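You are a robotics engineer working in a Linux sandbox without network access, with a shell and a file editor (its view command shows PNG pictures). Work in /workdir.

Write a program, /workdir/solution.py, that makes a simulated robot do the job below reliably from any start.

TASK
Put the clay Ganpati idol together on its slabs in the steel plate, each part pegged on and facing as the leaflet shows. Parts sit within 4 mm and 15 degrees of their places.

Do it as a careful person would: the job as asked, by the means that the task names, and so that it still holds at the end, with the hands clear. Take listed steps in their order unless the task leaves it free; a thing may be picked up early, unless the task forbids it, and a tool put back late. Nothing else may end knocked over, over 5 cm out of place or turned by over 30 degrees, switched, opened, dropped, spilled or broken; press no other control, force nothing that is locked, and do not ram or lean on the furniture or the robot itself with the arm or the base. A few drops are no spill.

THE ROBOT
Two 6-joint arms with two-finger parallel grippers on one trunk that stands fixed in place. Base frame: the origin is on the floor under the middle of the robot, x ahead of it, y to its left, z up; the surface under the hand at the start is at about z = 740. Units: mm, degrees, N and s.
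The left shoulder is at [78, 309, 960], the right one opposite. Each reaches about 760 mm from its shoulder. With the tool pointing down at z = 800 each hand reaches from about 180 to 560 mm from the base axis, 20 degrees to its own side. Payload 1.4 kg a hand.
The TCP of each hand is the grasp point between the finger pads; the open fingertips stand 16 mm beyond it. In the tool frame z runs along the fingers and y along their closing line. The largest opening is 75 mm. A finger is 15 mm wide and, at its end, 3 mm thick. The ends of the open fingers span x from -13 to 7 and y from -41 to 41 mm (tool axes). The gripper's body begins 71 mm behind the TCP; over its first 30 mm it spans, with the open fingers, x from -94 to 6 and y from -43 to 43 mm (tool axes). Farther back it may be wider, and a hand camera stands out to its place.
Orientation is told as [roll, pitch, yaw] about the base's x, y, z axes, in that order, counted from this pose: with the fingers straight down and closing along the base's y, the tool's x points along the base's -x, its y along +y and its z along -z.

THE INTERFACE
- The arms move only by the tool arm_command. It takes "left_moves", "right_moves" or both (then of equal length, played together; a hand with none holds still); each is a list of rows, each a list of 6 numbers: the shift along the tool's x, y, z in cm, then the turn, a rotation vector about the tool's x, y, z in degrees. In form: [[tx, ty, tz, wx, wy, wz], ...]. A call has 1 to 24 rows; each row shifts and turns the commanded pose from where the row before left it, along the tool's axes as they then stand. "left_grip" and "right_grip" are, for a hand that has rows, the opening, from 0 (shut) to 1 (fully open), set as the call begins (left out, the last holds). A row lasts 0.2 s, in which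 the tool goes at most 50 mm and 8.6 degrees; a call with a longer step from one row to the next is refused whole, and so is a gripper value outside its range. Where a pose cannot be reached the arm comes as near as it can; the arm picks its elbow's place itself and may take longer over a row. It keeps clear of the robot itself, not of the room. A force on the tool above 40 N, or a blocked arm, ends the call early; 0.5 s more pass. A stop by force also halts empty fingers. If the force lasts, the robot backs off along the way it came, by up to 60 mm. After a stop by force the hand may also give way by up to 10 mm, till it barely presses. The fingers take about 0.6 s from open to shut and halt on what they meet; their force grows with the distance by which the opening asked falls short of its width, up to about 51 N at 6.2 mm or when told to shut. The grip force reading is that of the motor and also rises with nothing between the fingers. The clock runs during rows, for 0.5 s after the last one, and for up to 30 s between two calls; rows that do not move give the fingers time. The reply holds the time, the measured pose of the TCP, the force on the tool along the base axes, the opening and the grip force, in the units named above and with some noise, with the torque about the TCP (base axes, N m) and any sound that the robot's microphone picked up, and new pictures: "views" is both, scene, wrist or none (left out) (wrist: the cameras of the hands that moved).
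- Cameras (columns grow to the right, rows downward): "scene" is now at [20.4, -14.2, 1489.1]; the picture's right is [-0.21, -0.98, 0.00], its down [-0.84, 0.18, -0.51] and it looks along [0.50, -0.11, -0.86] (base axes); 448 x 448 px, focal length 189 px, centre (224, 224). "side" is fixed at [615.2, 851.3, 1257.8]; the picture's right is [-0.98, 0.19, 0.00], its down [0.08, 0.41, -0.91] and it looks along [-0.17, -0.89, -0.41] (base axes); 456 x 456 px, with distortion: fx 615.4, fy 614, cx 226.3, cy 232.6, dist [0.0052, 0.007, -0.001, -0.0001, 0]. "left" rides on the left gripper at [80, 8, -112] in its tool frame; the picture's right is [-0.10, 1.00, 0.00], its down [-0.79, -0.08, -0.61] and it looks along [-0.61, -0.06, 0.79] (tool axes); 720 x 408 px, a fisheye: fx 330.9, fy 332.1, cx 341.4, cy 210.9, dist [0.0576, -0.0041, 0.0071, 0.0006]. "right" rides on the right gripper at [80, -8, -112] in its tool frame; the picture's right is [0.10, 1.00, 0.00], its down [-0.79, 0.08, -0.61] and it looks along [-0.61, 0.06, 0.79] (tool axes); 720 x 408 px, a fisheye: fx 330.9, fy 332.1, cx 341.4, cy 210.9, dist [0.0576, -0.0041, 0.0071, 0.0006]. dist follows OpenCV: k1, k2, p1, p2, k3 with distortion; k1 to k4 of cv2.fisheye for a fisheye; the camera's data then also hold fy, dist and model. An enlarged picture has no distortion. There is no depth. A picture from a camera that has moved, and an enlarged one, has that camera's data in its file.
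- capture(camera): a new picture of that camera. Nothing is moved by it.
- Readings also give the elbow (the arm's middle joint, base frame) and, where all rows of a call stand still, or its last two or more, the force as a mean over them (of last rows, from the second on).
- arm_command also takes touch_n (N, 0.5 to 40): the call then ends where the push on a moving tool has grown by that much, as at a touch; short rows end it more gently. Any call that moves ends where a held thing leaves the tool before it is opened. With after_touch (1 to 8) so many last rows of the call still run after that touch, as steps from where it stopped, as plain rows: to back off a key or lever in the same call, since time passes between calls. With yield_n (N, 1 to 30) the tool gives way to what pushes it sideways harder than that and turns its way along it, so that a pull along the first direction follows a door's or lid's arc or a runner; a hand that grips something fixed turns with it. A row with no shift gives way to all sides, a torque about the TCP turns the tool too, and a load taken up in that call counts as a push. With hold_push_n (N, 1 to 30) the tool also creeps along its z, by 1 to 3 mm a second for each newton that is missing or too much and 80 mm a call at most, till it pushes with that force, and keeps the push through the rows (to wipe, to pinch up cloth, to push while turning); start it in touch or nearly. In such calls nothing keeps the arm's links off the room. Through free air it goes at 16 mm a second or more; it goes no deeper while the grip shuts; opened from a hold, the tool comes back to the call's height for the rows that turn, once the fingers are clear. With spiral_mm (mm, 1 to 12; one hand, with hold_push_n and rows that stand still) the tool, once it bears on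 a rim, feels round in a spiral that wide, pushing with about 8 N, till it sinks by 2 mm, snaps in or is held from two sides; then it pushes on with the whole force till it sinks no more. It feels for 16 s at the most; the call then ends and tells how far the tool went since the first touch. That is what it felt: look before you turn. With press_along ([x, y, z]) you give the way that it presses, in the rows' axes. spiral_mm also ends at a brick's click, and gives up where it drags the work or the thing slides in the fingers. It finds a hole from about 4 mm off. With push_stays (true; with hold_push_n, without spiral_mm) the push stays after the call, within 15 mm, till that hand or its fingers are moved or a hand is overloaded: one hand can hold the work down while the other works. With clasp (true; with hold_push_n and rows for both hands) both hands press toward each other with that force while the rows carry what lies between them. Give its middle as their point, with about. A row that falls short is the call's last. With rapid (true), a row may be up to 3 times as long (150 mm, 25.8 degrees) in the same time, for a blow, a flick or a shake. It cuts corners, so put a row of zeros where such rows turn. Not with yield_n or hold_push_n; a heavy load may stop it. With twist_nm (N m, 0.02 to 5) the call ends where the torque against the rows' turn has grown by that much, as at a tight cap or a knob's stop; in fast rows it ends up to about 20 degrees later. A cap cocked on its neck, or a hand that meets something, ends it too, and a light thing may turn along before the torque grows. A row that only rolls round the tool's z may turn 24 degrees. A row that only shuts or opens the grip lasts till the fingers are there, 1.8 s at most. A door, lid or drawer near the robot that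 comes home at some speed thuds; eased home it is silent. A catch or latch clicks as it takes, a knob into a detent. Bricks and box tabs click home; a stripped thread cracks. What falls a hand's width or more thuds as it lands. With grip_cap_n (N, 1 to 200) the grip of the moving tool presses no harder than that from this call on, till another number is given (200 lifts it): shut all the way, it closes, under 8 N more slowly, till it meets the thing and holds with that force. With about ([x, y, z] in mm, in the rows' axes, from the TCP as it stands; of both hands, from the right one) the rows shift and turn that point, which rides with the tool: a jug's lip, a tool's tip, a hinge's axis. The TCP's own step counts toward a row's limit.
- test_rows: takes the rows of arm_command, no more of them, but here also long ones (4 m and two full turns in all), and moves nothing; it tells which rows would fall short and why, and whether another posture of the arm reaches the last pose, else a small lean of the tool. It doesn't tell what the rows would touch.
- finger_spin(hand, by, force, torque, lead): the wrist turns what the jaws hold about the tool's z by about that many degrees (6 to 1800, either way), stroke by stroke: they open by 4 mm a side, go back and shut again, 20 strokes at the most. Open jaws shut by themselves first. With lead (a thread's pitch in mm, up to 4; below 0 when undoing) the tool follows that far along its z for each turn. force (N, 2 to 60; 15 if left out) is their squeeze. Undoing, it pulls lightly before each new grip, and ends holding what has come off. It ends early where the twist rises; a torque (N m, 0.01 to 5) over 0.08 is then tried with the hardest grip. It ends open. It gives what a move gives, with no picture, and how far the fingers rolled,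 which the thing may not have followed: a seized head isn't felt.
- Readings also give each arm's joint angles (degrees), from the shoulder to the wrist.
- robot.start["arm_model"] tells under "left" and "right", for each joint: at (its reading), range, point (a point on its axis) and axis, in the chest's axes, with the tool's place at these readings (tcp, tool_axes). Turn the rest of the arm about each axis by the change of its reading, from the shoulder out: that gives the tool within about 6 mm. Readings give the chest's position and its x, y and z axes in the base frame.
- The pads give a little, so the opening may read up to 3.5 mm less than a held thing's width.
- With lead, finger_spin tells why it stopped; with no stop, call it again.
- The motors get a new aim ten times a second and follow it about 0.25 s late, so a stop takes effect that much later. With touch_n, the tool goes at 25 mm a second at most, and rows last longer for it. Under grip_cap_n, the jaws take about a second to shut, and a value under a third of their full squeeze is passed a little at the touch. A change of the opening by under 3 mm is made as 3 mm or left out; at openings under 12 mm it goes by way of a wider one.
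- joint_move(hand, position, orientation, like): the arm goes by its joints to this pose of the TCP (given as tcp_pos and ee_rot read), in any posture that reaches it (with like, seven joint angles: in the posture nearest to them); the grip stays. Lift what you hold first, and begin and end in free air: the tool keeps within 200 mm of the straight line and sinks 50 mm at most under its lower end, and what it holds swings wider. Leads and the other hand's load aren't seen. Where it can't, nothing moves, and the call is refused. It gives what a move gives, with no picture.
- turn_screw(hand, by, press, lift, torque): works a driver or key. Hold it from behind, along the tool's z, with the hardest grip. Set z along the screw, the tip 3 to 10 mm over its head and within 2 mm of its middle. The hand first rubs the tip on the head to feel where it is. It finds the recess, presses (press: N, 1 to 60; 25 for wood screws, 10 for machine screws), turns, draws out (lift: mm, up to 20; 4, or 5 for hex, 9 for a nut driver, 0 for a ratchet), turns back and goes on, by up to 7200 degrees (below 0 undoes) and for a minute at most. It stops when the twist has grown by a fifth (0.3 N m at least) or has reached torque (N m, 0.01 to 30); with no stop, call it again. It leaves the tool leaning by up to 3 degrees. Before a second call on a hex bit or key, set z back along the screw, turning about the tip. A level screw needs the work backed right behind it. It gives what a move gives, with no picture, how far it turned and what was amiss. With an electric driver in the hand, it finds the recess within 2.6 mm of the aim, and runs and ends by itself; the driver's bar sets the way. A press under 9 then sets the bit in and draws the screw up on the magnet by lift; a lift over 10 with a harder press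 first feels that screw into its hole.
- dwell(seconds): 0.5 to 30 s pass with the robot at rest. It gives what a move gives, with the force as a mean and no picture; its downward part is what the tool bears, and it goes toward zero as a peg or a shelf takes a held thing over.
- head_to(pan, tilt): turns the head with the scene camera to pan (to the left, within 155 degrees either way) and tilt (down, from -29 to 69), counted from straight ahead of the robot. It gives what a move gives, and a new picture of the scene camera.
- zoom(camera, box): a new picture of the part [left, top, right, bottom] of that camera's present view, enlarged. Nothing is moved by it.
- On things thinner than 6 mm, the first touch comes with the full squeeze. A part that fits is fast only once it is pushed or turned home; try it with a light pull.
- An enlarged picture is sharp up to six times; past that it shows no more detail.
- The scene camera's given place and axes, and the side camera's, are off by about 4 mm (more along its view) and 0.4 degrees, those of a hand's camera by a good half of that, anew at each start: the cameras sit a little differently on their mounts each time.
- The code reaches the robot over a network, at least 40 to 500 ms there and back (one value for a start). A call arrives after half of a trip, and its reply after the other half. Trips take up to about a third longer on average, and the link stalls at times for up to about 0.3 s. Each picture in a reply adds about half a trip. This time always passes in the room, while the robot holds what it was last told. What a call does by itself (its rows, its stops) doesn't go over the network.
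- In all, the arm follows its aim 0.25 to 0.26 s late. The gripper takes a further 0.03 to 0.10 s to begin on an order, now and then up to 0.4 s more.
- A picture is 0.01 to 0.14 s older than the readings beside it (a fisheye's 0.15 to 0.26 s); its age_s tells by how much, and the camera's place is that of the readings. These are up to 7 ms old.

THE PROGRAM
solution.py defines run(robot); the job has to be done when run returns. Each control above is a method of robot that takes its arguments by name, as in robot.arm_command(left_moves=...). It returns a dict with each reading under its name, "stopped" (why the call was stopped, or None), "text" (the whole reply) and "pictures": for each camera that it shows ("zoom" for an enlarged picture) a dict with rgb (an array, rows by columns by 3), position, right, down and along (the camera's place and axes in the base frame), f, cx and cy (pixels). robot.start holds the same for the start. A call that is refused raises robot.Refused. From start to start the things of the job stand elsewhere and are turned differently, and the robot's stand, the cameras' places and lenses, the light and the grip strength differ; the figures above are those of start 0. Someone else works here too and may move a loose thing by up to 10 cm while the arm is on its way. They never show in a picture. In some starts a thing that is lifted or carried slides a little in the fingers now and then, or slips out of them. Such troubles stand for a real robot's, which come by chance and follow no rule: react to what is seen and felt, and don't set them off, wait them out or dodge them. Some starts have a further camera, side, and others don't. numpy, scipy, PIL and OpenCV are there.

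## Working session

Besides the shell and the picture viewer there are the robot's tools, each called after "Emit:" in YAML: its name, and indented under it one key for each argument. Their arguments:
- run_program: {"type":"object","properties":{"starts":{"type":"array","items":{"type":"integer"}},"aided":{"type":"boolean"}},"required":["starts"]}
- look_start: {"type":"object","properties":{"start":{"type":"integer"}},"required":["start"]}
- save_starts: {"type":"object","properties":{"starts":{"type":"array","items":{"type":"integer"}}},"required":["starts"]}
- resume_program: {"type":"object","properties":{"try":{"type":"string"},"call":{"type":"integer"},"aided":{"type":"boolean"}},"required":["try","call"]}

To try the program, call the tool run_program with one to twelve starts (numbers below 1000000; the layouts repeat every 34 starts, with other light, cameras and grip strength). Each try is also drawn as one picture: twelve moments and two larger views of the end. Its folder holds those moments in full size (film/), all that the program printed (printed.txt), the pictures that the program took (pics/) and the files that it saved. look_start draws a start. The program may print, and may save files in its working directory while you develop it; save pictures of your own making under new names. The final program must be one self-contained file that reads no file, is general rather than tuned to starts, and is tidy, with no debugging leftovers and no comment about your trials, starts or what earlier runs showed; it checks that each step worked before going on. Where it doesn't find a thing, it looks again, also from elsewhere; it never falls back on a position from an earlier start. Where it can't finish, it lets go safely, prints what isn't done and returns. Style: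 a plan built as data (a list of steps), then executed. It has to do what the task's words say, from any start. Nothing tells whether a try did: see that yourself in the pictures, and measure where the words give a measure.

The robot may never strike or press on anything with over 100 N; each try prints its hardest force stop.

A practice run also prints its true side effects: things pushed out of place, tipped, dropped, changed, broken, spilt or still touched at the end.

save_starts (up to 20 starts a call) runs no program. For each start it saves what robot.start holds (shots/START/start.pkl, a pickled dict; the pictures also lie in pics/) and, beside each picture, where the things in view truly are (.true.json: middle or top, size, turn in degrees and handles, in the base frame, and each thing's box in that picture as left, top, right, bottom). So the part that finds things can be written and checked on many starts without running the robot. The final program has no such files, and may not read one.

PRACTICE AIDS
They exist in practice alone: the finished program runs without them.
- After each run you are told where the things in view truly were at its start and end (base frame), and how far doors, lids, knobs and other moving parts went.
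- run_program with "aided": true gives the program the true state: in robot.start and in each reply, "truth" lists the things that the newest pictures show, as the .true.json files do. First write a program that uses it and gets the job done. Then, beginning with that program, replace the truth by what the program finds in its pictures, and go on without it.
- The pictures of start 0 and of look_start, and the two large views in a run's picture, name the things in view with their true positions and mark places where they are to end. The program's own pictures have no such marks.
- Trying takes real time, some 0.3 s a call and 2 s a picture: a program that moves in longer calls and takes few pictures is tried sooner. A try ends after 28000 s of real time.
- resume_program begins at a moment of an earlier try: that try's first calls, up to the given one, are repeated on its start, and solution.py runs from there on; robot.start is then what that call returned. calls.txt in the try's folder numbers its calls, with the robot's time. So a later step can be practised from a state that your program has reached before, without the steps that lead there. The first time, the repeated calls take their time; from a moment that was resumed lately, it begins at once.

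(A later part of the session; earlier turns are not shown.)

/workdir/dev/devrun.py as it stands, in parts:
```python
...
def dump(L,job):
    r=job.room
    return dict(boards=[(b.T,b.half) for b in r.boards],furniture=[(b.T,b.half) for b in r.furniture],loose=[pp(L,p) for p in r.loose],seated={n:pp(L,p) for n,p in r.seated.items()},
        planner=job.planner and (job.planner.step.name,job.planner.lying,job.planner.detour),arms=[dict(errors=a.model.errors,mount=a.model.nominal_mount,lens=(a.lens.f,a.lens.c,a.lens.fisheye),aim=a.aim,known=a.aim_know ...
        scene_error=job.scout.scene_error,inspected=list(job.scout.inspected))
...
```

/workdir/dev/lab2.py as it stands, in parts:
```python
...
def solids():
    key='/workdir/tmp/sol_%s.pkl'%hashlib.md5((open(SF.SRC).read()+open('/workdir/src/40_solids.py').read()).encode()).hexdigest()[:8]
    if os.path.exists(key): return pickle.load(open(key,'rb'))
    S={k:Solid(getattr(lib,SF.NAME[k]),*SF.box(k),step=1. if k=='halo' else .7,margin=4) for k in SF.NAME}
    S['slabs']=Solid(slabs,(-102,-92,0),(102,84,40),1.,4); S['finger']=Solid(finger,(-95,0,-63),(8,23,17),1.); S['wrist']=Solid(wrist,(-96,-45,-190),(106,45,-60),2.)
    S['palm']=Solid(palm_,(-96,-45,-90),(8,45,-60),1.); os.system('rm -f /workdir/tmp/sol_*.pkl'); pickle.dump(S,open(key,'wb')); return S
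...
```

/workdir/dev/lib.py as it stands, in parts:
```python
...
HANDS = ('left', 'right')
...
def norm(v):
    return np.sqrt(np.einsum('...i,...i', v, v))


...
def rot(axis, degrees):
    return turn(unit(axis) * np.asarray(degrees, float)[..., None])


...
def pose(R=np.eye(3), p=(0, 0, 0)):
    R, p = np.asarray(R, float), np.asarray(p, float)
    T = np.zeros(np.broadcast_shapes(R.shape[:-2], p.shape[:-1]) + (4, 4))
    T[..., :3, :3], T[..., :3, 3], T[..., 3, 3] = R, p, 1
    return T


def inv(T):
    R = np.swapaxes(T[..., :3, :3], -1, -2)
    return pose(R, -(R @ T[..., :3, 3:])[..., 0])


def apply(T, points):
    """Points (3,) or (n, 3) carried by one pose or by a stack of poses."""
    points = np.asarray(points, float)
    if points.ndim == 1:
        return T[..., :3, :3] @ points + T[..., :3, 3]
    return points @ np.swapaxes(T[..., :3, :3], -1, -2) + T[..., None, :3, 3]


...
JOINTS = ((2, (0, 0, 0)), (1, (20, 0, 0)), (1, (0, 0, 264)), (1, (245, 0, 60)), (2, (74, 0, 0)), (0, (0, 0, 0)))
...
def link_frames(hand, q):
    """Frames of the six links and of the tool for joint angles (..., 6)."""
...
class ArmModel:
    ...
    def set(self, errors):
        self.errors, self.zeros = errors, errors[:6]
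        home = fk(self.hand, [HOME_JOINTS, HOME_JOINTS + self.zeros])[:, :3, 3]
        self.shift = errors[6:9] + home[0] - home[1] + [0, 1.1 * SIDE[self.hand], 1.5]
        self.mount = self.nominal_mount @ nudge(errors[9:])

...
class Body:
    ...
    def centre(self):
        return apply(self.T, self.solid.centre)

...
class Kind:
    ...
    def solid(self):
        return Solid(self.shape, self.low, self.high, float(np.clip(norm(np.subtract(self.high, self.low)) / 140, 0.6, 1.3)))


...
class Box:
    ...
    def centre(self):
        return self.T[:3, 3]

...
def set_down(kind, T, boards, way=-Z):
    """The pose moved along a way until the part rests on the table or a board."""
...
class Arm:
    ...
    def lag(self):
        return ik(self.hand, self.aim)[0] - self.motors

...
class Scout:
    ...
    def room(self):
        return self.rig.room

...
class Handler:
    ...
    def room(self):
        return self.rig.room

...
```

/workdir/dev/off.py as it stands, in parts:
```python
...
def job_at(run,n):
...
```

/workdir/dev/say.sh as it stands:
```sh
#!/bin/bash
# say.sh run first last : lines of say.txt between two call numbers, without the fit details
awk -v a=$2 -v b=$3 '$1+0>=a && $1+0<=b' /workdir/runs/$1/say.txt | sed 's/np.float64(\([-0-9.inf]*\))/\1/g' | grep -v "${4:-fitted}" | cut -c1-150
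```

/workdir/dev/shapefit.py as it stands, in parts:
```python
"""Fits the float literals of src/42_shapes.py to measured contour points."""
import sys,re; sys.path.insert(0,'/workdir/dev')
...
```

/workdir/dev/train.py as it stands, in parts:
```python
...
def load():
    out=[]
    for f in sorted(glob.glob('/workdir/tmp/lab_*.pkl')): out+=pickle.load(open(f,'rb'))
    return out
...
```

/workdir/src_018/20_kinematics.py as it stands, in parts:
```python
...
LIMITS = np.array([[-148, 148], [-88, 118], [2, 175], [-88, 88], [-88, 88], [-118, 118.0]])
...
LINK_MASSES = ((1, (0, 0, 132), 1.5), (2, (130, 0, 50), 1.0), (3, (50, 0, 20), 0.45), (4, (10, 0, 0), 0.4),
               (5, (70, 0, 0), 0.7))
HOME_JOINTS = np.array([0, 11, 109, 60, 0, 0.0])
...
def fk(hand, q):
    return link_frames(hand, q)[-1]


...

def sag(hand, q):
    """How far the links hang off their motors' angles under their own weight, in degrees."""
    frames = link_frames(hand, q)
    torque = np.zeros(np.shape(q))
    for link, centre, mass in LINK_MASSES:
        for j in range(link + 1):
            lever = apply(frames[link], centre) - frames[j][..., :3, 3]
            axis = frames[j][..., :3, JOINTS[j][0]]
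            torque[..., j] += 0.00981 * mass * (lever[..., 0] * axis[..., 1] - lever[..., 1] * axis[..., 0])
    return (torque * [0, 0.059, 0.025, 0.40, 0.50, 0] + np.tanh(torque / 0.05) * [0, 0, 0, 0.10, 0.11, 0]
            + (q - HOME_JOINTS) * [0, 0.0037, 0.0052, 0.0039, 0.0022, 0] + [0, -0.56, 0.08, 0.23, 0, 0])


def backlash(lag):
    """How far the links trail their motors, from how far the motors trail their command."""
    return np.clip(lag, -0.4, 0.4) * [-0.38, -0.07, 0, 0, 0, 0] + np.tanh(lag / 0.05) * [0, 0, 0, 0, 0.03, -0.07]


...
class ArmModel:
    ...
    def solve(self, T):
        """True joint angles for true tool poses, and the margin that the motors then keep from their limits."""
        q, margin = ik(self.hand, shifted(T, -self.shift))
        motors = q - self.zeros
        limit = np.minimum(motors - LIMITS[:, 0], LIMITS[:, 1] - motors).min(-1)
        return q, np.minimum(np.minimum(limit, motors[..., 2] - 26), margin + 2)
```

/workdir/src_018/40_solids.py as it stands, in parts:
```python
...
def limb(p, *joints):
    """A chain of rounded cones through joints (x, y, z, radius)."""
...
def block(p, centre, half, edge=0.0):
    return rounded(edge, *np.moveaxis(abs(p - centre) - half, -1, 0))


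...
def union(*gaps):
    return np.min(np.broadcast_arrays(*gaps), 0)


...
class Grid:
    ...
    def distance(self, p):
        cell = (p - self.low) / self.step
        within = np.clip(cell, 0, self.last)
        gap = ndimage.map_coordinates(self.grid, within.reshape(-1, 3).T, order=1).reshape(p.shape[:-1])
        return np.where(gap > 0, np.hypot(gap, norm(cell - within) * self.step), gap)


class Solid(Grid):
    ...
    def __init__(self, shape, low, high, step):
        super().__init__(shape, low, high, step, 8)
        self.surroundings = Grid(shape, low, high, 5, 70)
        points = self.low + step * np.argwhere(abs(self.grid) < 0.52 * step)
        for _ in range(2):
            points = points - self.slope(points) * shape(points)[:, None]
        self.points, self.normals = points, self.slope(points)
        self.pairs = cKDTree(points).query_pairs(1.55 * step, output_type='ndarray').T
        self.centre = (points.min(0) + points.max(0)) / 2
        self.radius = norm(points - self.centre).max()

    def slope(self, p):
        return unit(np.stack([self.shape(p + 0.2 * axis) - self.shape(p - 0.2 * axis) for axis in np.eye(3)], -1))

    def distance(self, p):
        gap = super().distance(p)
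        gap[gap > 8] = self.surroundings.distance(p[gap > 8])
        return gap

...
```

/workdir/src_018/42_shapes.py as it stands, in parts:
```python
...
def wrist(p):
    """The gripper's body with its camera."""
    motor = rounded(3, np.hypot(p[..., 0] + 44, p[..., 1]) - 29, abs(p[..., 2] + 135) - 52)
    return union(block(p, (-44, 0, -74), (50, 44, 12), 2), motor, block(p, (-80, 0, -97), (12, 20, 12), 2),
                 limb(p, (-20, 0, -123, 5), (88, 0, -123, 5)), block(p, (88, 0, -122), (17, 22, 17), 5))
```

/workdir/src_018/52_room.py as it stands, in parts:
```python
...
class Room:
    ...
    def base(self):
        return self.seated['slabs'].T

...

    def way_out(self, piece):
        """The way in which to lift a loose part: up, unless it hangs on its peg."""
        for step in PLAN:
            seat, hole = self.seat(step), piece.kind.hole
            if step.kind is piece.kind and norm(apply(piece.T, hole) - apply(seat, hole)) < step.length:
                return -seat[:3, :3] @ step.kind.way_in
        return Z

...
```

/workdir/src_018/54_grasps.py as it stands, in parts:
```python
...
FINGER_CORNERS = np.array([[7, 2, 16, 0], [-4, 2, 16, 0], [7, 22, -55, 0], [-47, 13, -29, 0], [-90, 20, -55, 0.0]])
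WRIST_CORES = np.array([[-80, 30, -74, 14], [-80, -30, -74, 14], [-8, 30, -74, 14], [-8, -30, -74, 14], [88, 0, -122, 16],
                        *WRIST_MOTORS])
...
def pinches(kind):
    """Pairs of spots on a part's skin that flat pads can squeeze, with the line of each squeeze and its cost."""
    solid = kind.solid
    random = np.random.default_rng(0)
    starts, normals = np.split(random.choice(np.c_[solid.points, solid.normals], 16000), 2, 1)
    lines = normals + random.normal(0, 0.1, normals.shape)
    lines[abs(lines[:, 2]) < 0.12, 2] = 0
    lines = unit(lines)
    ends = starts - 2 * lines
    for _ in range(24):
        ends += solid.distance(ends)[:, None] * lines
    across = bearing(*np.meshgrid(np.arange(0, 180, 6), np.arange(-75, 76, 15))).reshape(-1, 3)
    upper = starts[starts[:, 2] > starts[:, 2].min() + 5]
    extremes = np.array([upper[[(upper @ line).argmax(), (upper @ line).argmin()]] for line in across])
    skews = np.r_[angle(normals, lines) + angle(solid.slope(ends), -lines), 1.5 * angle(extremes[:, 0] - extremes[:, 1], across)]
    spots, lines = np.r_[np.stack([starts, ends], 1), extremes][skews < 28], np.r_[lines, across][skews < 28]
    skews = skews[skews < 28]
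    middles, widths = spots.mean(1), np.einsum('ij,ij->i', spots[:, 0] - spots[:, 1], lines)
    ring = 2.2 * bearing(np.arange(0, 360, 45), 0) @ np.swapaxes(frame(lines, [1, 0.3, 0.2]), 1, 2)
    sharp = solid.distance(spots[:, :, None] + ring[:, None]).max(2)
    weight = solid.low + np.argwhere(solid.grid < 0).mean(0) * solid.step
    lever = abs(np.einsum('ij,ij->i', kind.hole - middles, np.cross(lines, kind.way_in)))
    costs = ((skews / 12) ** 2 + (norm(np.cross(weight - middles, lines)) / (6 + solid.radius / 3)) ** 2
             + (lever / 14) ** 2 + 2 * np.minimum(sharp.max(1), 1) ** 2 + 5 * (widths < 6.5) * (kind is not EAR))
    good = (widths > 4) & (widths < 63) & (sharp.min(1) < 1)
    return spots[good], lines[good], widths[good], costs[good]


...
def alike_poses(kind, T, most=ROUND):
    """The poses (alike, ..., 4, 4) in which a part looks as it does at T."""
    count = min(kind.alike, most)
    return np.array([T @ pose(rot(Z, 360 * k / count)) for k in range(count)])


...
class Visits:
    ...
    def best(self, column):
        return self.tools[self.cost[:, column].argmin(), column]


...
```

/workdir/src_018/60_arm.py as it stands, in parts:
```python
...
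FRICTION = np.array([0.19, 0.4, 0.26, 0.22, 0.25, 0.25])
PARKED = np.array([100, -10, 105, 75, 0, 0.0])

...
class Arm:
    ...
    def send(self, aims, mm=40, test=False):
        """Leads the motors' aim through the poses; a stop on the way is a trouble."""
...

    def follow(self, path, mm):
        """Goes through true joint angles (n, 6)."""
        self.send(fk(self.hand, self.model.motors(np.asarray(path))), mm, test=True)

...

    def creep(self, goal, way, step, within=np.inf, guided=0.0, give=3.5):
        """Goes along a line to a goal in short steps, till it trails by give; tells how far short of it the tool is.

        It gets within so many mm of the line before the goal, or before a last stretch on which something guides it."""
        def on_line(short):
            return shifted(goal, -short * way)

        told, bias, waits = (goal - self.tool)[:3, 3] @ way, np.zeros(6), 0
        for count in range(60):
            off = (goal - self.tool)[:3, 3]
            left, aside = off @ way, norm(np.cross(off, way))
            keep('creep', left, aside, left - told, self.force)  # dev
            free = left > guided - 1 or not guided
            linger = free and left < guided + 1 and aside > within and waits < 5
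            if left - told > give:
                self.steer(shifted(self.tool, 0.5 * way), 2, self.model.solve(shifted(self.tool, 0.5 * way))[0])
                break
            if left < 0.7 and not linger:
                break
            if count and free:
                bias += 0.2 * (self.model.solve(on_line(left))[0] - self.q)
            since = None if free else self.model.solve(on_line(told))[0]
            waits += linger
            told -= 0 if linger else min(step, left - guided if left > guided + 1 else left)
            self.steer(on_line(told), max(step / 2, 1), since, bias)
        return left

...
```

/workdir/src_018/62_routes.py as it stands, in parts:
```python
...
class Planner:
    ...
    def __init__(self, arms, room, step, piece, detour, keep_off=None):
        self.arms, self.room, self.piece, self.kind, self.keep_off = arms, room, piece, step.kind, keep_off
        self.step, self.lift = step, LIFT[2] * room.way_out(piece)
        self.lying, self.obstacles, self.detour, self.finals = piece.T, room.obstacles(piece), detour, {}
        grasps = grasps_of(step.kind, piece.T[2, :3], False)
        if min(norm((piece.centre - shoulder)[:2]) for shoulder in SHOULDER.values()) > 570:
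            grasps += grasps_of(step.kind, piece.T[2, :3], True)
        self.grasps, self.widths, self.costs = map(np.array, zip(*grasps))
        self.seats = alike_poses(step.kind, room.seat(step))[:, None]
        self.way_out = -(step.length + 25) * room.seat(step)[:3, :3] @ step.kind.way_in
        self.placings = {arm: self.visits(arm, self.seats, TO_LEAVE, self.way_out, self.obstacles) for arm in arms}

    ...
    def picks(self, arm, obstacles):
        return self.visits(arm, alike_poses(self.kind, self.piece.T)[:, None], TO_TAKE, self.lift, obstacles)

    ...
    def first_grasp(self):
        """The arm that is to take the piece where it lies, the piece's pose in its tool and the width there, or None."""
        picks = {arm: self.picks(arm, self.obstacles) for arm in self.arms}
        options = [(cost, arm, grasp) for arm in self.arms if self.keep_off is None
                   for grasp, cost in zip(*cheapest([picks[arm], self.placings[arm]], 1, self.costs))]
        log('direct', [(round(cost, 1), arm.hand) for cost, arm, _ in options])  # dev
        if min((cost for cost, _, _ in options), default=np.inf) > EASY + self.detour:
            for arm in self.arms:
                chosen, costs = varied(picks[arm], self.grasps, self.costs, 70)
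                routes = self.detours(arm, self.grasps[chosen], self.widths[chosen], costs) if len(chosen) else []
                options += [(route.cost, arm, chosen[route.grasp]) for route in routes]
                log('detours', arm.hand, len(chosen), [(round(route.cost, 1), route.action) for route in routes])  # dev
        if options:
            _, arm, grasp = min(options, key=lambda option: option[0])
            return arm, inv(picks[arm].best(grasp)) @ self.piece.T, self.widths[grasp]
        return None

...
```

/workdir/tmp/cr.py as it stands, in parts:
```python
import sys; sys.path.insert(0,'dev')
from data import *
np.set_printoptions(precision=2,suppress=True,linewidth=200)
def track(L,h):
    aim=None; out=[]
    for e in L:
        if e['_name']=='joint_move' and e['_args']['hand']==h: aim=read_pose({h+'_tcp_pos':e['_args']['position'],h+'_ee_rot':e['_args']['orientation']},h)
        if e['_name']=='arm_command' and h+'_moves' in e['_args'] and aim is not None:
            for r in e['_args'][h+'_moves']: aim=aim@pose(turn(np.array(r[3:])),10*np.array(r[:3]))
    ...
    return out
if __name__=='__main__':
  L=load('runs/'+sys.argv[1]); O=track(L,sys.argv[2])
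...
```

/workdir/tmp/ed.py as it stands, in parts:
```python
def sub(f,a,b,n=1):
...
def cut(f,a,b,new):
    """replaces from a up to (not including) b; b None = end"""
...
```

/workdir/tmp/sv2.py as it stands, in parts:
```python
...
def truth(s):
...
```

```bash
cd /workdir && cat > tmp/sagfit.py <<'E'
import sys; sys.path[:0]=['/workdir/dev','/workdir/tmp']
from cr import *
import lib
rows=[]
for run in ['018_start7','018_start2','018_start1','018_start8','018_start10','018_start14']:
    L=load('/workdir/runs/'+run)
    states=[(e['_n'],e['state']) for e in L if e['_name']=='state']
    for hi,h in enumerate(HANDS):
        O=track(L,h)
        for o in O:
            n,t,mv,qa,q,T,aim,e=o
            st=[s for k,s in states if k<n]
            if not st: continue
            ld=st[-1]['arms'][hi]['load']
            holding=e[h+'_finger_force']>12
            if holding and ld is None: continue
            if np.abs(mv).sum()>0: continue   # at rest only
            if np.abs(qa-q).max()>3: continue
            tau=np.zeros(6)
            if holding:
                K=getattr(lib,ld[0]); s=K.solid; vol=(s.grid<0).sum()*s.step**3/1000
                c=apply(T@ld[1],s.low+np.argwhere(s.grid<0).mean(0)*s.step) if ld[0]=='HALO' else apply(T@ld[1],s.centre)
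                F=link_frames(h,q)
                for j in range(6):
                    lev=c-F[j][:3,3]; ax=F[j][:3,JOINTS[j][0]]; tau[j]=vol*(lev[0]*ax[1]-lev[1]*ax[0])/1e5
            rows.append((ld[0] if holding else '',run,h,tau,qa-q,(aim-T)[:3,3]))
import pickle; pickle.dump(rows,open('/workdir/tmp/sagrows.pkl','wb'))
for k in sorted(set(r[0] for r in rows)):
    R=[r for r in rows if r[0]==k]; print(k,len(R),'tau',np.mean([r[3] for r in R],0),'lag',np.mean([r[4] for r in R],0),'d',np.mean([r[5] for r in R],0))
tau=np.array([r[3] for r in rows]); lag=np.array([r[4] for r in rows])
for j in range(1,6):
    A=np.c_[tau[:,j],np.ones(len(tau))]; c=np.linalg.lstsq(A,lag[:,j],rcond=None)[0]; print(j,c,(lag[:,j]-A@c).std())
E
python tmp/sagfit.py; python dev/show.py 019_start8 c 0 9999 | tail -22
```

```text
 1182 tau [0. 0. 0. 0. 0. 0.] lag [ 0.    0.15 -0.02 -0.04  0.   -0.01] d [-0.13  0.03 -0.83]
BELLY 32 tau [ 0.    0.37  0.24  0.06 -0.01 -0.  ] lag [-0.01 -0.15 -0.15 -0.66  0.21 -0.  ] d [3.3  0.49 3.04]
BLESSING_ARM 49 tau [ 0.    0.11  0.07  0.01 -0.    0.  ] lag [-0.08  0.17 -0.13 -0.22  0.18 -0.06] d [ 0.62 -0.57  0.29]
BOLSTER 63 tau [ 0.    0.08  0.05  0.01 -0.01 -0.  ] lag [-0.04  0.22 -0.04 -0.16  0.16 -0.09] d [ 0.14  0.01 -1.38]
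CHEST 40 tau [ 0.    0.28  0.17  0.01 -0.04  0.  ] lag [ 0.03 -0.19 -0.11 -0.12  0.25  0.04] d [1.23 1.17 2.19]
CROWN 6 tau [ 0.    0.12  0.11  0.04 -0.01  0.  ] lag [ 0.   -0.29 -0.06 -0.15  0.21 -0.2 ] d [0.9  0.51 2.88]
EAR 27 tau [ 0.    0.04  0.03  0.   -0.    0.  ] lag [ 0.02  0.02  0.03 -0.09 -0.    0.11] d [0.06 0.19 0.11]
HALO 30 tau [ 0.    0.58  0.33  0.02 -0.1  -0.  ] lag [ 0.07 -0.36 -0.19 -0.12  0.47  0.05] d [1.39 1.8  5.34]
HEAD 23 tau [ 0.    0.26  0.18  0.04  0.01 -0.  ] lag [-0.05 -0.34 -0.02 -0.59 -0.13  0.02] d [ 1.84 -1.63  4.67]
LEFT_LEG 29 tau [ 0.    0.16  0.09 -0.   -0.02 -0.  ] lag [ 0.05  0.12 -0.05 -0.16  0.14  0.01] d [ 0.51  0.84 -0.55]
MODAK 9 tau [ 0.    0.01  0.01  0.    0.   -0.  ] lag [ 0.02  0.34  0.15 -0.45 -0.07 -0.  ] d [ 0.15 -0.04 -2.43]
MOUSE 40 tau [0.   0.03 0.02 0.01 0.   0.  ] lag [ 0.02  0.28 -0.2  -0.13 -0.09 -0.09] d [ 0.15 -0.62 -1.  ]
OPEN_ARM 42 tau [ 0.    0.09  0.06  0.01 -0.    0.  ] lag [ 0.13  0.09 -0.1  -0.15 -0.04  0.18] d [0.8  1.08 0.63]
RIGHT_LEG 33 tau [0.   0.17 0.1  0.   0.01 0.  ] lag [-0.01  0.05  0.02 -0.19 -0.08  0.05] d [ 0.48 -0.24 -0.24]
TRUNK 14 tau [ 0.    0.05  0.03  0.01 -0.01 -0.  ] lag [-0.07  0.08  0.13 -0.42  0.14 -0.  ] d [0.58 0.07 0.04]
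1 [-0.88  0.16] 0.33985810580215936
2 [-0.54 -0.02] 0.3607928223593059
3 [-8.7  -0.06] 0.3439374918838864
4 [-7.02  0.01] 0.2588935827049429
5 [ 9.98 -0.01] 0.24976354554673733
140 27.1 2.8851559235510837 5.4 [ 0.9 -0.2  0.6]
148 35.2 2.222350160937289 0.0 [-0.8 -1.9  1.3]
149 33.8 1.6609696713225988 0.2 [-1.3  0.   0.6]
150 31.6 1.770460910839254 -0.5 [-0.2  0.3  0.5]
151 33.3 2.249489431334525 2.9 [-0.6 -0.3  0.6]
152 30.8 2.049978960372415 2.0 [-1.  -1.   2.9]
153 30.7 1.3416484951165548 3.5 [-0.8 -0.1  3. ]
154 30.8 1.5431900021949634 5.2 [-2.6 -1.2  3.2]
163 64.8 1.3248383129618264 0.0 [ 0.9 -0.1  0.1]
164 57.0 1.628785592503894 0.2 [ 0.  -0.8  0. ]
165 50.2 0.6899813188638244 1.4 [-1.2  0.5 -0.5]
166 41.0 1.0209185839840906 0.2 [ 0.1  0.  -0.1]
167 33.1 0.8553351890614348 0.3 [-1.4 -0.3  0.5]
168 25.0 1.0396047031747235 0.2 [ 1.6 -0.5 -0.3]
169 17.0 1.6343704626655573 0.1 [-3.1  0.2 -0.4]
170 9.0 1.3367656691635004 0.1 [-3.1 -0.9  0.1]
171 1.7 1.2890722488479205 0.9 [-0.4  0.2  0.5]
172 -0.2 1.2581743553489375 0.7 [ 0.   0.3 -0.1]
177 74.6 1.3856961605110165 0.0 [-1.1 -0.2 -0.1]
178 70.3 2.9273678593501593 3.7 [-0.4 -0.6  0.4]
179 70.1 1.030816716311371 11.5 [-1.3 -1.2 -0.7]
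180 69.0 1.4531687958992943 18.4 [ 0.6 -2.2 -0.5]
```

```bash
cd /workdir && for s in 1 2 7 8 10 14; do echo == $s; dev/say.sh 018_start$s 0 9999 | grep -E "PICK|onward|put down|TROUBLE|STATE" | awk '/STATE/{s=$4" "$5; next} /ear/||s~/ear|trunk/{print s": "$0}' | cut -c1-140; done; cat tmp/rt.py
```

```text
== 1
trunk cpu: 1106 t1529 TROUBLE trunk there is no way to take it
trunk cpu: 1121 t1553 TROUBLE trunk there is no way to take it
trunk cpu: 1136 t1577 TROUBLE trunk there is no way to take it
trunk cpu: 1150 t1599 TROUBLE trunk there is no way to take it
trunk cpu: 1164 t1621 TROUBLE trunk there is no way to take it
trunk cpu: 1177 t1644 TROUBLE trunk there is no way to take it
trunk cpu: 1195 t1671 TROUBLE trunk there is no way to take it
right ear: 1207 t1693 TROUBLE right ear there is no way to take it
right ear: 1219 t1709 TROUBLE right ear there is no way to take it
== 2
right ear: 1302 t1745 PICK ear right 43 37
right ear: 1326 t1781 onward [(0.6, 'seat')]
left ear: 1386 t1856 PICK ear left 42 12
left ear: 1413 t1901 onward [(32.8, 'rest'), (14.8, 'rest'), (11.1, 'rest'), (8.2, 'pass')]
left ear: 1462 t1965 onward [(0.7, 'seat')]
== 7
trunk cpu: 1271 t1660 PICK trunk left 9 35
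trunk cpu: 1307 t1723 onward [(33.2, 'rest'), (10.0, 'rest')]
trunk cpu: 1324 t1745 put down -1.93
trunk cpu: 1349 t1780 PICK trunk right 12 49
trunk cpu: 1377 t1827 onward [(1.1, 'seat')]
right ear: 1436 t1898 PICK ear right 5 24
right ear: 1467 t1945 onward [(0.9, 'seat')]
left ear: 1529 t2016 PICK ear left 35 12
left ear: 1553 t2052 onward [(32.6, 'rest'), (16.3, 'rest'), (7.7, 'pass')]
left ear: 1580 t2089 TROUBLE left ear it is not where it was seen
left ear: 1582 t2091 onward [(32.6, 'rest'), (16.3, 'rest'), (7.1, 'pass')]
left ear: 1632 t2158 onward [(0.5, 'seat')]
== 8
trunk cpu: 1150 t1811 TROUBLE trunk there is no way to take it
trunk cpu: 1165 t1837 TROUBLE trunk there is no way to take it
trunk cpu: 1180 t1865 TROUBLE trunk there is no way to take it
trunk cpu: 1192 t1888 TROUBLE trunk there is no way to take it
trunk cpu: 1207 t1914 TROUBLE trunk there is no way to take it
trunk cpu: 1223 t1940 TROUBLE trunk there is no way to take it
trunk cpu: 1240 t1969 TROUBLE trunk there is no way to take it
right ear: 1253 t1993 PICK ear right 43 14
right ear: 1281 t2044 onward [(39.3, 'rest'), (13.2, 'rest'), (11.8, 'rest')]
right ear: 1300 t2077 put down 1.7
right ear: 1323 t2114 PICK ear left 16 24
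right ear: 1347 t2159 TROUBLE right ear the left arm stopped in row 6 (left hand): the held thing left the tool; the commanded pose is now t
right ear: 1389 t2229 TROUBLE right ear there is no way to take it
== 10
trunk cpu: 1203 t1528 TROUBLE trunk there is no way to take it
trunk cpu: 1213 t1546 TROUBLE trunk there is no way to take it
trunk cpu: 1252 t1596 TROUBLE trunk there is no way to take it
trunk cpu: 1263 t1615 TROUBLE trunk there is no way to take it
trunk cpu: 1274 t1633 PICK trunk left 5 25
trunk cpu: 1303 t1678 onward [(40.5, 'rest'), (17.9, 'pass')]
trunk cpu: 1348 t1737 onward [(2.2, 'seat')]
right ear: 1409 t1810 PICK ear right 5 24
right ear: 1439 t1854 onward [(1.6, 'seat')]
left ear: 1508 t1940 TROUBLE left ear there is no way to take it
left ear: 1522 t1958 TROUBLE left ear there is no way to take it
left ear: 1533 t1974 TROUBLE left ear there is no way to take it
left ear: 1543 t1988 TROUBLE left ear there is no way to take it
== 14
from sv2 import *
class Fake:
    def __init__(s): s.start=pickle.load(open('shots/0/start.pkl','rb'))
def world(s):
    B,boards,others=pickle.load(open(f'tmp/room_{s}.pkl','rb'))[:3]; P=pickle.load(open(f'tmp/poses_{s}.pkl','rb')); B=B.copy(); B[2,3]=TABLE
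    room=Room(B,boards,others); r=Fake(); A=[Arm(r,h) for h in HANDS]; A[0].other,A[1].other=A[1],A[0]
    for i,k in KIND.items(): p=Piece(K[k],set_down(K[k],P[i],boards)); p.sure=True; room.loose.append(p)
    return room,A
if __name__=='__main__':
  for s in map(int,sys.argv[1:]):
    room,A=world(s); print('start',s,room.base[:2,3])
    for st in PLAN:
        L=[]; DEV.say=lambda *a:L.append(' '.join(map(str,a)).replace('np.float64','').replace("'",'').replace('(','').replace(')',''))
        c=[p for p in room.loose if p.kind is st.kind]; p=min(c,key=lambda p:norm(p.centre-room.seat(st)[:3,3])); t=time.process_time()
        try:
            arm,G,w=Planner(A,room,st,p).first_grasp(p.T); o='%s w%.0f tilt%.0f/%.0f'%(arm.hand,w,angle((p.T@inv(G))[:3,2],-Z),angle(G[2,:3],-Z))
        except Trouble as e: o='FAIL'
        print(' %-8s %.0fs'%(st.name[:8],time.process_time()-t),o,'; '.join(L),flush=True)
        room.loose.remove(p); p.T=room.seat(st); room.seated[st.name]=p
```

```bash
cd /workdir && python - <<'E'
import json,glob,numpy as np
for s in range(20):
    f=glob.glob(f'shots/{s}/**/*scene*.true.json',recursive=True)[0]; d=json.load(open(f))
    T=d if isinstance(d,list) else d.get('things',d)
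    if s==0: print(json.dumps(T)[:1500])
    break
E
sed -n 1,30p tmp/sv2.py; ls tmp/room_* tmp/poses_*
```

```text
[{"name": "idol base", "centre": [475.0, -196.0, 760.0], "size": [300.0, 300.0, 40.0], "yaw": -89.0, "tilt": 0, "foot_top_z": [740.0, 780.0], "box": [209, 189, 274, 244]}, {"name": "belly ball", "centre": [478.0, 40.0, 780.0], "size": [56.0, 56.0, 56.0], "yaw": -90.0, "tilt": 0, "foot_top_z": [752.0, 808.0], "box": [184, 215, 197, 228]}, {"name": "chest piece", "centre": [479.0, -447.0, 773.0], "size": [81.0, 44.0, 42.0], "yaw": -78.0, "tilt": 0, "foot_top_z": [752.0, 794.0], "box": [284, 197, 301, 208]}, {"name": "right leg", "centre": [274.0, 16.0, 759.0], "size": [65.0, 70.0, 34.0], "yaw": 156.0, "tilt": 25, "foot_top_z": [726.0, 793.0], "box": [193, 256, 212, 272]}, {"name": "blessing arm", "centre": [333.0, 289.0, 764.0], "size": [23.0, 64.0, 48.0], "yaw": 82.0, "tilt": 0, "foot_top_z": [740.0, 788.0], "box": [126, 257, 137, 272]}, {"name": "bolster", "centre": [485.0, 199.0, 763.0], "size": [46.0, 23.0, 21.0], "yaw": -9.0, "tilt": 0, "foot_top_z": [752.0, 773.0], "box": [151, 223, 158, 233]}, {"name": "ear", "centre": [435.0, 265.0, 745.0], "size": [43.0, 15.0, 44.0], "yaw": 167.0, "tilt": 94, "foot_top_z": [733.0, 757.0], "box": [136, 238, 146, 247]}, {"name": "left leg", "centre": [372.0, -429.0, 769.0], "size": [65.0, 70.0, 34.0], "yaw": 33.0, "tilt": 0, "foot_top_z": [752.0, 786.0], "box": [291, 216, 309, 228]}, {"name": "open-handed arm", "centre": [353.0, -543.0, 776.0], "size": [23.0, 82.0, 48.0], "yaw": -90.0, "tilt": 0, "foot_top_z": [752.0, 800.0], "box": [319
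from sv import *
import json,os
def plan14(s):
    if not os.path.exists(f'runs/014_start{s}'): return plan_of(s)[1]
    L=load(f'runs/014_start{s}'); w=[vw(e,'scene') for e in L if e['_tag']=='whole'][0]; T=[vw(e) for e in L if e['_tag']=='tile' and e['pictures']]
    return mosaic(T,w,(150,-800),(930,620))
def truth(s):
    t=json.load(open(f'shots/{s}/pics/000_scene.true.json')); return t if isinstance(t,list) else t['things']
if __name__=='__main__':
  ims=[]
  for s in map(int,sys.argv[1:]):
    t0=time.process_time(); p=plan14(s); B=find_base(p); up=(B[:3,3]-p.eye)*(TABLE-B[2,3])/(B[2,3]-p.eye[2]); p.T=shifted(p.T,up); B=shifted(B,up); t2=time.process_time(); boards,others=find_furniture(p,B); t3=time.process_time(); t=truth(s); off=B[:3,3]-t[0]['centre']; off[2]=0
    F=recognise(p,[K[k] for k in KIND.values()],[Body(SLABS.solid,B)],boards,lambda c:norm((c-B[:3,3])[:2])>150 and B[0,3]-240<c[0]<B[0,3]+330 and others[-1].distance(c)>-10); out=[]
    pickle.dump((B,boards,others,[([k for k in K if K[k] is g.kind][0],g.T,g.share) for g in F]),open(f'tmp/room_{s}.pkl','wb'))
    for i,k in KIND.items():
        g=min([g for g in F if g.kind is K[k]],key=lambda g:norm(g.T[:3,3]-t[min(i,15)]['centre']),default=None)
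        if g is None: out.append(k+' MISSING'); continue
        if i==16: out+=['halo q%.2f'%g.share]*int(g.share<.7); continue
        d=norm(g.T[:3,3]-t[i]['centre']-off); a=angle(g.T[:3,2],Z)-t[i]['tilt']; n=360/g.kind.alike; y=(np.degrees(np.arctan2(g.T[1,0],g.T[0,0]))-t[i]['yaw']+n/2)%n-n/2
        if d>18+24*(k=='trunk') or abs(a)>12 or abs(y)>15 and t[i]['tilt']<40 or g.share<.6: out.append('%s d%.0f t%.0f y%.0f q%.2f'%(k,d,a,y,g.share))
    print(s,'%.1f %.1f %.1f'%(t2-t0,t3-t2,time.process_time()-t3),off[:2],len(boards),len(others),out,flush=True)
    im=p.rgb.copy(); boxes(im,p,boards,(0,255,255)); boxes(im,p,others[:-1],(255,0,255)); cv2.polylines(im,[p.project(apply(others[-1].T,[[-228,-100,0],[-228,-100,-130],[228,-100,-130],[228,-100,0]])).astype(np.int32)],False,(255,0,255),2)
    for g in F:
        for q in p.project(Body(g.kind.solid,g.T).rim(p.eye)[0]).astype(int): cv2.circle(im,q,1,(0,255,0) if g.share>.7 else (255,0,0),-1)
    ims.append(cv2.resize(im[60:860,200:],None,fx=.5,fy=.5,interpolation=cv2.INTER_AREA)[:,:700])
  ims=(ims+[ims[0]*0])[:6]; cv2.imwrite('tmp/a.png',np.concatenate([np.concatenate(ims[i:i+2],1) for i in range(0,len(ims)-1,2)])[...,::-1])
tmp/poses_0.pkl
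tmp/poses_1.pkl
tmp/poses_10.pkl
tmp/poses_14.pkl
tmp/poses_15.pkl
tmp/poses_17.pkl
tmp/poses_19.pkl
tmp/poses_3.pkl
tmp/poses_4.pkl
tmp/poses_5.pkl
tmp/poses_6.pkl
tmp/poses_7.pkl
tmp/room_0.pkl
tmp/room_1.pkl
tmp/room_10.pkl
tmp/room_11.pkl
tmp/room_12.pkl
tmp/room_14.pkl
tmp/room_15.pkl
tmp/room_16.pkl
tmp/room_17.pkl
tmp/room_19.pkl
tmp/room_2.pkl
tmp/room_3.pkl
tmp/room_4.pkl
tmp/room_5.pkl
tmp/room_6.pkl
tmp/room_7.pkl
tmp/room_8.pkl
tmp/room_9.pkl
```

```bash
cd /workdir && cat > tmp/far.py <<'E'
import sys; sys.path[:0]=['/workdir/dev','/workdir/tmp']
from sv2 import *
import os
for s in range(20):
    t=truth(s); o='%2d base %s '%(s,np.int32(t[0]['centre'][:2]))
    if os.path.exists(f'tmp/room_{s}.pkl'):
        B,boards,others=pickle.load(open(f'tmp/room_{s}.pkl','rb'))[:3]; off=B[:2,3]-t[0]['centre'][:2]
        L=max(boards,key=lambda b:b.centre[1]); post=[b.T[:2,3]-off for b in others if b.half[0]==13]
        o+='board-base %s post-board %s post %s'%(np.int32(L.centre[:2]-B[:2,3]),[np.int32(p+off-L.centre[:2]) for p in post],np.int32(L.centre[:2]-off+[137,57]))
    for x in t[1:]:
        d=min(norm(np.array(x['centre'][:2])-S[:2]) for S in SHOULDER.values())
        if d>610 or x['name']=='trunk': o+=' | %s %s d%.0f t%d'%(x['name'][:6],np.int32(x['centre'][:2]),d,x['tilt'])
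    print(o)
E
python tmp/far.py
```

```text
 0 base [ 475 -196] board-base [-22 313] post-board [array([137,  55], dtype=int32)] post [589 174] | elepha [685  66] d667 t0 | trunk [516 125] d488 t101 | crown [ 679 -526] d659 t0
 1 base [ 518 -149] board-base [-13 316] post-board [array([140,  57], dtype=int32)] post [641 224] | elepha [626  53] d618 t0 | trunk [744 140] d702 t101 | crown [ 706 -455] d664 t0
 2 base [ 515 -148] board-base [ -9 316] post-board [array([137,  57], dtype=int32)] post [642 225] | elepha [688 221] d633 t10 | trunk [563 211] d511 t101
 3 base [ 533 -240] board-base [-46 304] post-board [] post [623 121] | ear [ 587 -628] d621 t6 | elepha [727  42] d715 t0 | trunk [623 149] d583 t88 | crown [ 732 -547] d716 t0
 4 base [ 414 -251] board-base [-10 318] post-board [array([138,  57], dtype=int32)] post [540 124] | trunk [589 123] d558 t101
 5 base [ 427 -147] board-base [-25 314] post-board [array([137,  57], dtype=int32)] post [538 224] | trunk [551 252] d493 t61
 6 base [ 433 -140] board-base [-29 306] post-board [array([137,  56], dtype=int32)] post [540 223] | trunk [614  92] d592 t101
 7 base [ 481 -247] board-base [-30 314] post-board [array([137,  59], dtype=int32)] post [587 124] | trunk [604  83] d586 t77 | crown [ 656 -494] d627 t0
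 8 base [510 -90] board-base [ -5 306] post-board [array([137,  57], dtype=int32)] post [641 273] | trunk [756 282] d696 t101
 9 base [ 433 -140] board-base [-29 307] post-board [array([144,  63], dtype=int32)] post [540 224] | trunk [631 272] d572 t101
10 base [ 409 -252] board-base [ -2 319] post-board [] post [543 124] | trunk [599 187] d551 t101
11 base [ 476 -238] board-base [-29 306] post-board [array([149,  71], dtype=int32)] post [583 125] | trunk [633  89] d611 t54 | crown [ 666 -513] d642 t0
12 base [ 524 -137] board-base [-20 306] post-board [array([137,  53], dtype=int32)] post [640 226] | elepha [655 131] d619 t0 | trunk [751 234] d694 t101 | crown [ 735 -451] d692 t0
13 base [ 422 -149]  | trunk [517 169] d475 t88
14 base [ 417 -181] board-base [-14 304] post-board [array([137,  52], dtype=int32)] post [539 180] | trunk [586 205] d535 t53
15 base [489 -80] board-base [ 18 296] post-board [array([138,  58], dtype=int32)] post [644 273] | elepha [723 237] d666 t0 | trunk [656 230] d600 t69
16 base [ 417 -243] board-base [-29 312] post-board [array([139,  51], dtype=int32)] post [524 126] | trunk [600  -5] d615 t105
17 base [ 504 -144] board-base [-12 310] post-board [array([144,  67], dtype=int32)] post [628 223] | trunk [706 161] d661 t101
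18 base [ 433 -190]  | trunk [502 242] d446 t101
19 base [ 483 -140] board-base [-27 306] post-board [array([149,  55], dtype=int32)] post [592 223] | trunk [714 110] d681 t101
```

```bash
cd /workdir/tmp && cat > e20.py <<'E'
from ed import *
# camera model
sub('42_shapes.py',"""    return union(block(p, (-44, 0, -74), (50, 44, 12), 2), motor, block(p, (-80, 0, -97), (12, 20, 12), 2),
                 limb(p, (-20, 0, -123, 5), (88, 0, -123, 5)), block(p, (88, 0, -122), (17, 22, 17), 5))""",
"""    camera = block((p - (80, 0, -112)) @ rot(Y, -37.7), (0, 0, -12), (12.5, 21, 12.5), 2)
    return union(block(p, (-44, 0, -74), (50, 44, 12), 2), motor, block(p, (-80, 0, -97), (12, 20, 12), 2),
                 limb(p, (-20, 0, -123, 5), (88, 0, -123, 5)), camera)""")
sub('54_grasps.py',"[88, 0, -122, 16]","[87, 0, -121.5, 14]")
# load droop
cut('20_kinematics.py','def sag(','def backlash',
'''def gravity(hand, q, masses):
    """The torques at the joints from masses (link, centre, kg)."""
    frames, torque = link_frames(hand, q), np.zeros(np.shape(q))
    for link, centre, mass in masses:
        for j, (axis, _) in enumerate(JOINTS[:link + 1]):
            lever = apply(frames[link], centre) - frames[j][..., :3, 3]
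            torque[..., j] += 0.00981 * mass * np.cross(lever, frames[j][..., :3, axis])[..., 2]
    return torque


def sag(hand, q):
    """How far the links hang off their motors' angles under their own weight, in degrees."""
    torque = gravity(hand, q, LINK_MASSES)
    return (torque * [0, 0.059, 0.025, 0.40, 0.50, 0] + np.tanh(torque / 0.05) * [0, 0, 0, 0.10, 0.11, 0]
            + (q - HOME_JOINTS) * [0, 0.0037, 0.0052, 0.0039, 0.0022, 0] + [0, -0.56, 0.08, 0.23, 0, 0])


''')
sub('40_solids.py',"""        self.radius = norm(points - self.centre).max()
""","""        self.radius = norm(points - self.centre).max()
        inside = self.low + step * np.argwhere(self.grid < 0)
        self.centroid, self.volume = inside.mean(0), len(inside) * step ** 3
""")
sub('54_grasps.py',"    weight = solid.low + np.argwhere(solid.grid < 0).mean(0) * solid.step\n","")
sub('54_grasps.py',"np.cross(weight - middles","np.cross(solid.centroid - middles")
sub('60_arm.py',"PARKED =","SOFTNESS = np.array([0.46, 0.46, 0.4, 4.6, 4.0, 4.0])\nCLAY_DENSITY = 1.8e-6\nPARKED =")
cut('60_arm.py','    def follow(','    def creep(',
'''    def aim_for(self, q, lead=0.0):
        """The aim that brings the arm to true joint angles, although its soft joints give way to a load."""
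        motors = self.model.motors(q) + lead
        if self.load:
            weight = 6, apply(self.load.T, self.load.solid.centroid), CLAY_DENSITY * self.load.solid.volume
            motors -= SOFTNESS * gravity(self.hand, motors, [weight])
        return fk(self.hand, np.clip(motors, LIMITS[:, 0] + 0.4, LIMITS[:, 1] - 0.4))

    def follow(self, path, mm):
        """Goes through true joint angles (n, 6)."""
        self.send(self.aim_for(np.asarray(path)), mm, test=True)

    def steer(self, T, mm=14, since=None, bias=0.0):
        """A straight step to a true pose. The aim leads each joint that is to move by what its friction takes."""
        q = self.model.solve(T)[0]
        lead = FRICTION * np.tanh(3 * (q - (self.q if since is None else since)) / FRICTION)
        self.send([self.aim_for(q, lead + bias)], mm)

''')
# planning with the piece set onto its level
sub('52_room.py','''    def way_out(self, piece):''','''    def resting(self, piece):
        """A loose part's pose on what it lies on; an arm's reckoning has it a little above or below."""
        T = set_down(piece.kind, piece.T, self.levels)
        return T if norm((T - piece.T)[:3, 3]) < 9 else piece.T

    def way_out(self, piece):''')
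sub('62_routes.py',"self.finals = piece.T, room.obstacles","self.finals = room.resting(piece), room.obstacles")
sub('62_routes.py',"alike_poses(self.kind, self.piece.T)[:, None]","alike_poses(self.kind, self.lying)[:, None]")
sub('62_routes.py',"inv(picks[arm].best(grasp)) @ self.piece.T","inv(picks[arm].best(grasp)) @ self.lying")
E
python e20.py; cd ..; sed -n 1,12p src/46_fit.py; cat src/50_pegs.py | head -30; python - <<'E'
import sys; sys.path[:0]=['/workdir/dev']
import os; os.system('python build.py')
from off import *
np.set_printoptions(precision=1,suppress=True,linewidth=200)
for run in ['018_start%d'%s for s in (1,2,7,8,10,14)]+['017_start%d'%s for s in (0,4,5,6,9,13)]:
    try: job,st=job_at(run,200)
    except Exception as e: print(run,e); continue
    r=job.room
    print(run,r.base[:2,3])
    for b in r.boards: 
        yaw=np.degrees(np.arctan2(b.T[1,0],b.T[0,0])); print('   board',b.centre[:2],b.half[:2],'%.1f'%yaw,[ (np.round(f.centre[:2]-b.centre[:2]).tolist(),f.half[0]) for f in r.furniture if b.distance(np.r_[f.centre[:2],740])<0])
E
```

```text
# ======================================================================== fitting solids to pictures

class Play:
    """An unknown small motion in a chain of poses: turns (degrees) and shifts (mm), each with its spread."""

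    def __init__(self, turns, shifts):
        self.spread = np.r_[np.broadcast_to(turns, 3), np.broadcast_to(shifts, 3)] + 1e-3
        self.x = np.zeros(6)


def loosely(T, pivot, turns, shifts):
    """The chain of a pose that has play about a point."""
# ======================================================================== pegs and self-calibration

BASE_PEGS = np.array([[56.3, 43, 32], [-56.3, 43, 32], [13.05, 53, 32], [-13.05, 53, 32], [0, 9.7, 32],
                      [52.2, -26.35, 32], [-52.2, -26.35, 32], [40.3, -72.6, 18.3]])


def peg_spots(view, scale):
    """Middles of the tan spots of a peg's size that stand out from plain clay."""
    area = 45 * scale ** 2
    rgb = cv2.GaussianBlur(view.rgb.astype(np.float32), (0, 0), 0.8) + 10
    warm = np.log(rgb[..., 0] / rgb[..., 2])
    coarse = np.clip(warm * 100 + 100, 0, 255).astype(np.uint8)
    warm -= (cv2.medianBlur(coarse, min(int(np.sqrt(area) * 3.5) | 1, 255)).astype(np.float32) - 99.5) / 100
    labels, _ = ndimage.label(warm > 0.25)
    spots = []
    for label, box in enumerate(ndimage.find_objects(labels), 1):
        if not 0.2 * area < (labels[box] == label).sum() < 2.5 * area:
            continue
        box = tuple(slice(max(0, s.start - 5), s.stop + 5) for s in box)
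        spot, values = labels[box] == label, warm[box]
        away = ndimage.distance_transform_cdt(~spot, 'taxicab')
        ring = values[(away > 3) & (away <= 5)]
        peak = np.percentile(values[spot], 70)
        if not ring.size or peak < 0.35 or np.percentile(abs(ring), 85) > 0.12:
            continue
        ground = np.median(ring)
        v, u = ndimage.center_of_mass(np.clip((values - ground) / (peak - ground) * 2.5 - 0.5, 0, 1) * (away <= 2))
        spots.append([u + box[1].start + 0.5, v + box[0].start + 0.5])
    return np.reshape(spots, (-1, 2))

018_start1 [ 518.8 -149.2]
   board [505.3 166.6] [125.2 162.6] 90.0 [([141.0, 58.0], np.float64(13.0)), ([50.0, 63.0], np.float64(3.0))]
   board [ 506.3 -447.2] [127.3 163.1] 89.9 [([49.0, -62.0], np.float64(3.0))]
018_start2 [ 516.2 -149.1]
   board [507.5 167.1] [162.6 126.8] -0.1 [([138.0, 58.0], np.float64(13.0)), ([48.0, 62.0], np.float64(3.0))]
   board [ 505.4 -447.3] [162.1 126.4] 0.1 []
018_start7 [ 481.3 -248.2]
   board [458.   66.4] [125.5 162.2] 89.2 [([139.0, 51.0], np.float64(13.0)), ([52.0, 61.0], np.float64(3.0))]
   board [ 452.6 -547.1] [161.9 128.1] -0.4 []
018_start8 [511.5 -90.5]
   board [506.3 216.1] [163.7 125.9] 0.3 [([137.0, 57.0], np.float64(13.0))]
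   board [ 507.6 -397.5] [163.4 127.1] 0.0 [([47.0, -61.0], np.float64(3.0))]
018_start10 [ 408.2 -251.9]
   board [407.7  67.9] [125.9 162.2] 89.4 [([148.0, 47.0], np.float64(3.0))]
   board [ 401.5 -545.9] [162.3 127.8] -0.3 [([51.0, -69.0], np.float64(3.0))]
018_start14 [ 417.3 -181.9]
   board [ 403.5 -495.8] [126.6 162.5] 89.9 [([47.0, -65.0], np.float64(3.0))]
   board [402.9 122.4] [126.7 165. ] 88.6 [([138.0, 52.0], np.float64(13.0)), ([48.0, 60.0], np.float64(3.0))]
017_start0 [ 475.3 -195.5]
   board [455.7 118.8] [162.8 126.4] -0.1 [([137.0, 56.0], np.float64(13.0)), ([49.0, 61.0], np.float64(3.0))]
   board [ 455.7 -509.2] [163.7 128.5] 0.0 [([47.0, -63.0], np.float64(3.0))]
017_start4 [ 413.3 -252.8]
   board [405.8  66.8] [125.4 162.7] 90.0 [([139.0, 57.0], np.float64(13.0))]
   board [ 419.  -551.5] [127.4 162.2] 89.3 []
017_start5 [ 427.9 -147.3]
   board [406.8 167.4] [125.5 162. ] 89.7 [([137.0, 55.0], np.float64(13.0)), ([48.0, 61.0], np.float64(3.0))]
   board [ 405.8 -446.9] [127.6 162.8] 89.7 []
017_start6 [ 432.6 -139.9]
   board [406.5 167.2] [125.3 162.3] 89.7 [([137.0, 56.0], np.float64(13.0)), ([47.0, 61.0], np.float64(3.0))]
   board [ 400.3 -443.1] [162.4 127.5] 2.1 [([52.0, -63.0], np.float64(3.0))]
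017_start9 [ 433.5 -140.9]
   board [407.6 166.5] [125.  161.9] 89.3 [([145.0, 60.0], np.float64(13.0)), ([52.0, 63.0], np.float64(3.0))]
   board [ 408.1 -435.6] [161.9 127.5] 0.4 [([51.0, -64.0], np.float64(3.0))]
017_start13 [ 424. -150.]
   board [408.2 167.7] [125.6 162.3] 89.9 [([140.0, 60.0], np.float64(13.0)), ([51.0, 63.0], np.float64(3.0))]
   board [ 405.5 -446.8] [161.5 126.4] -0.1 []
```

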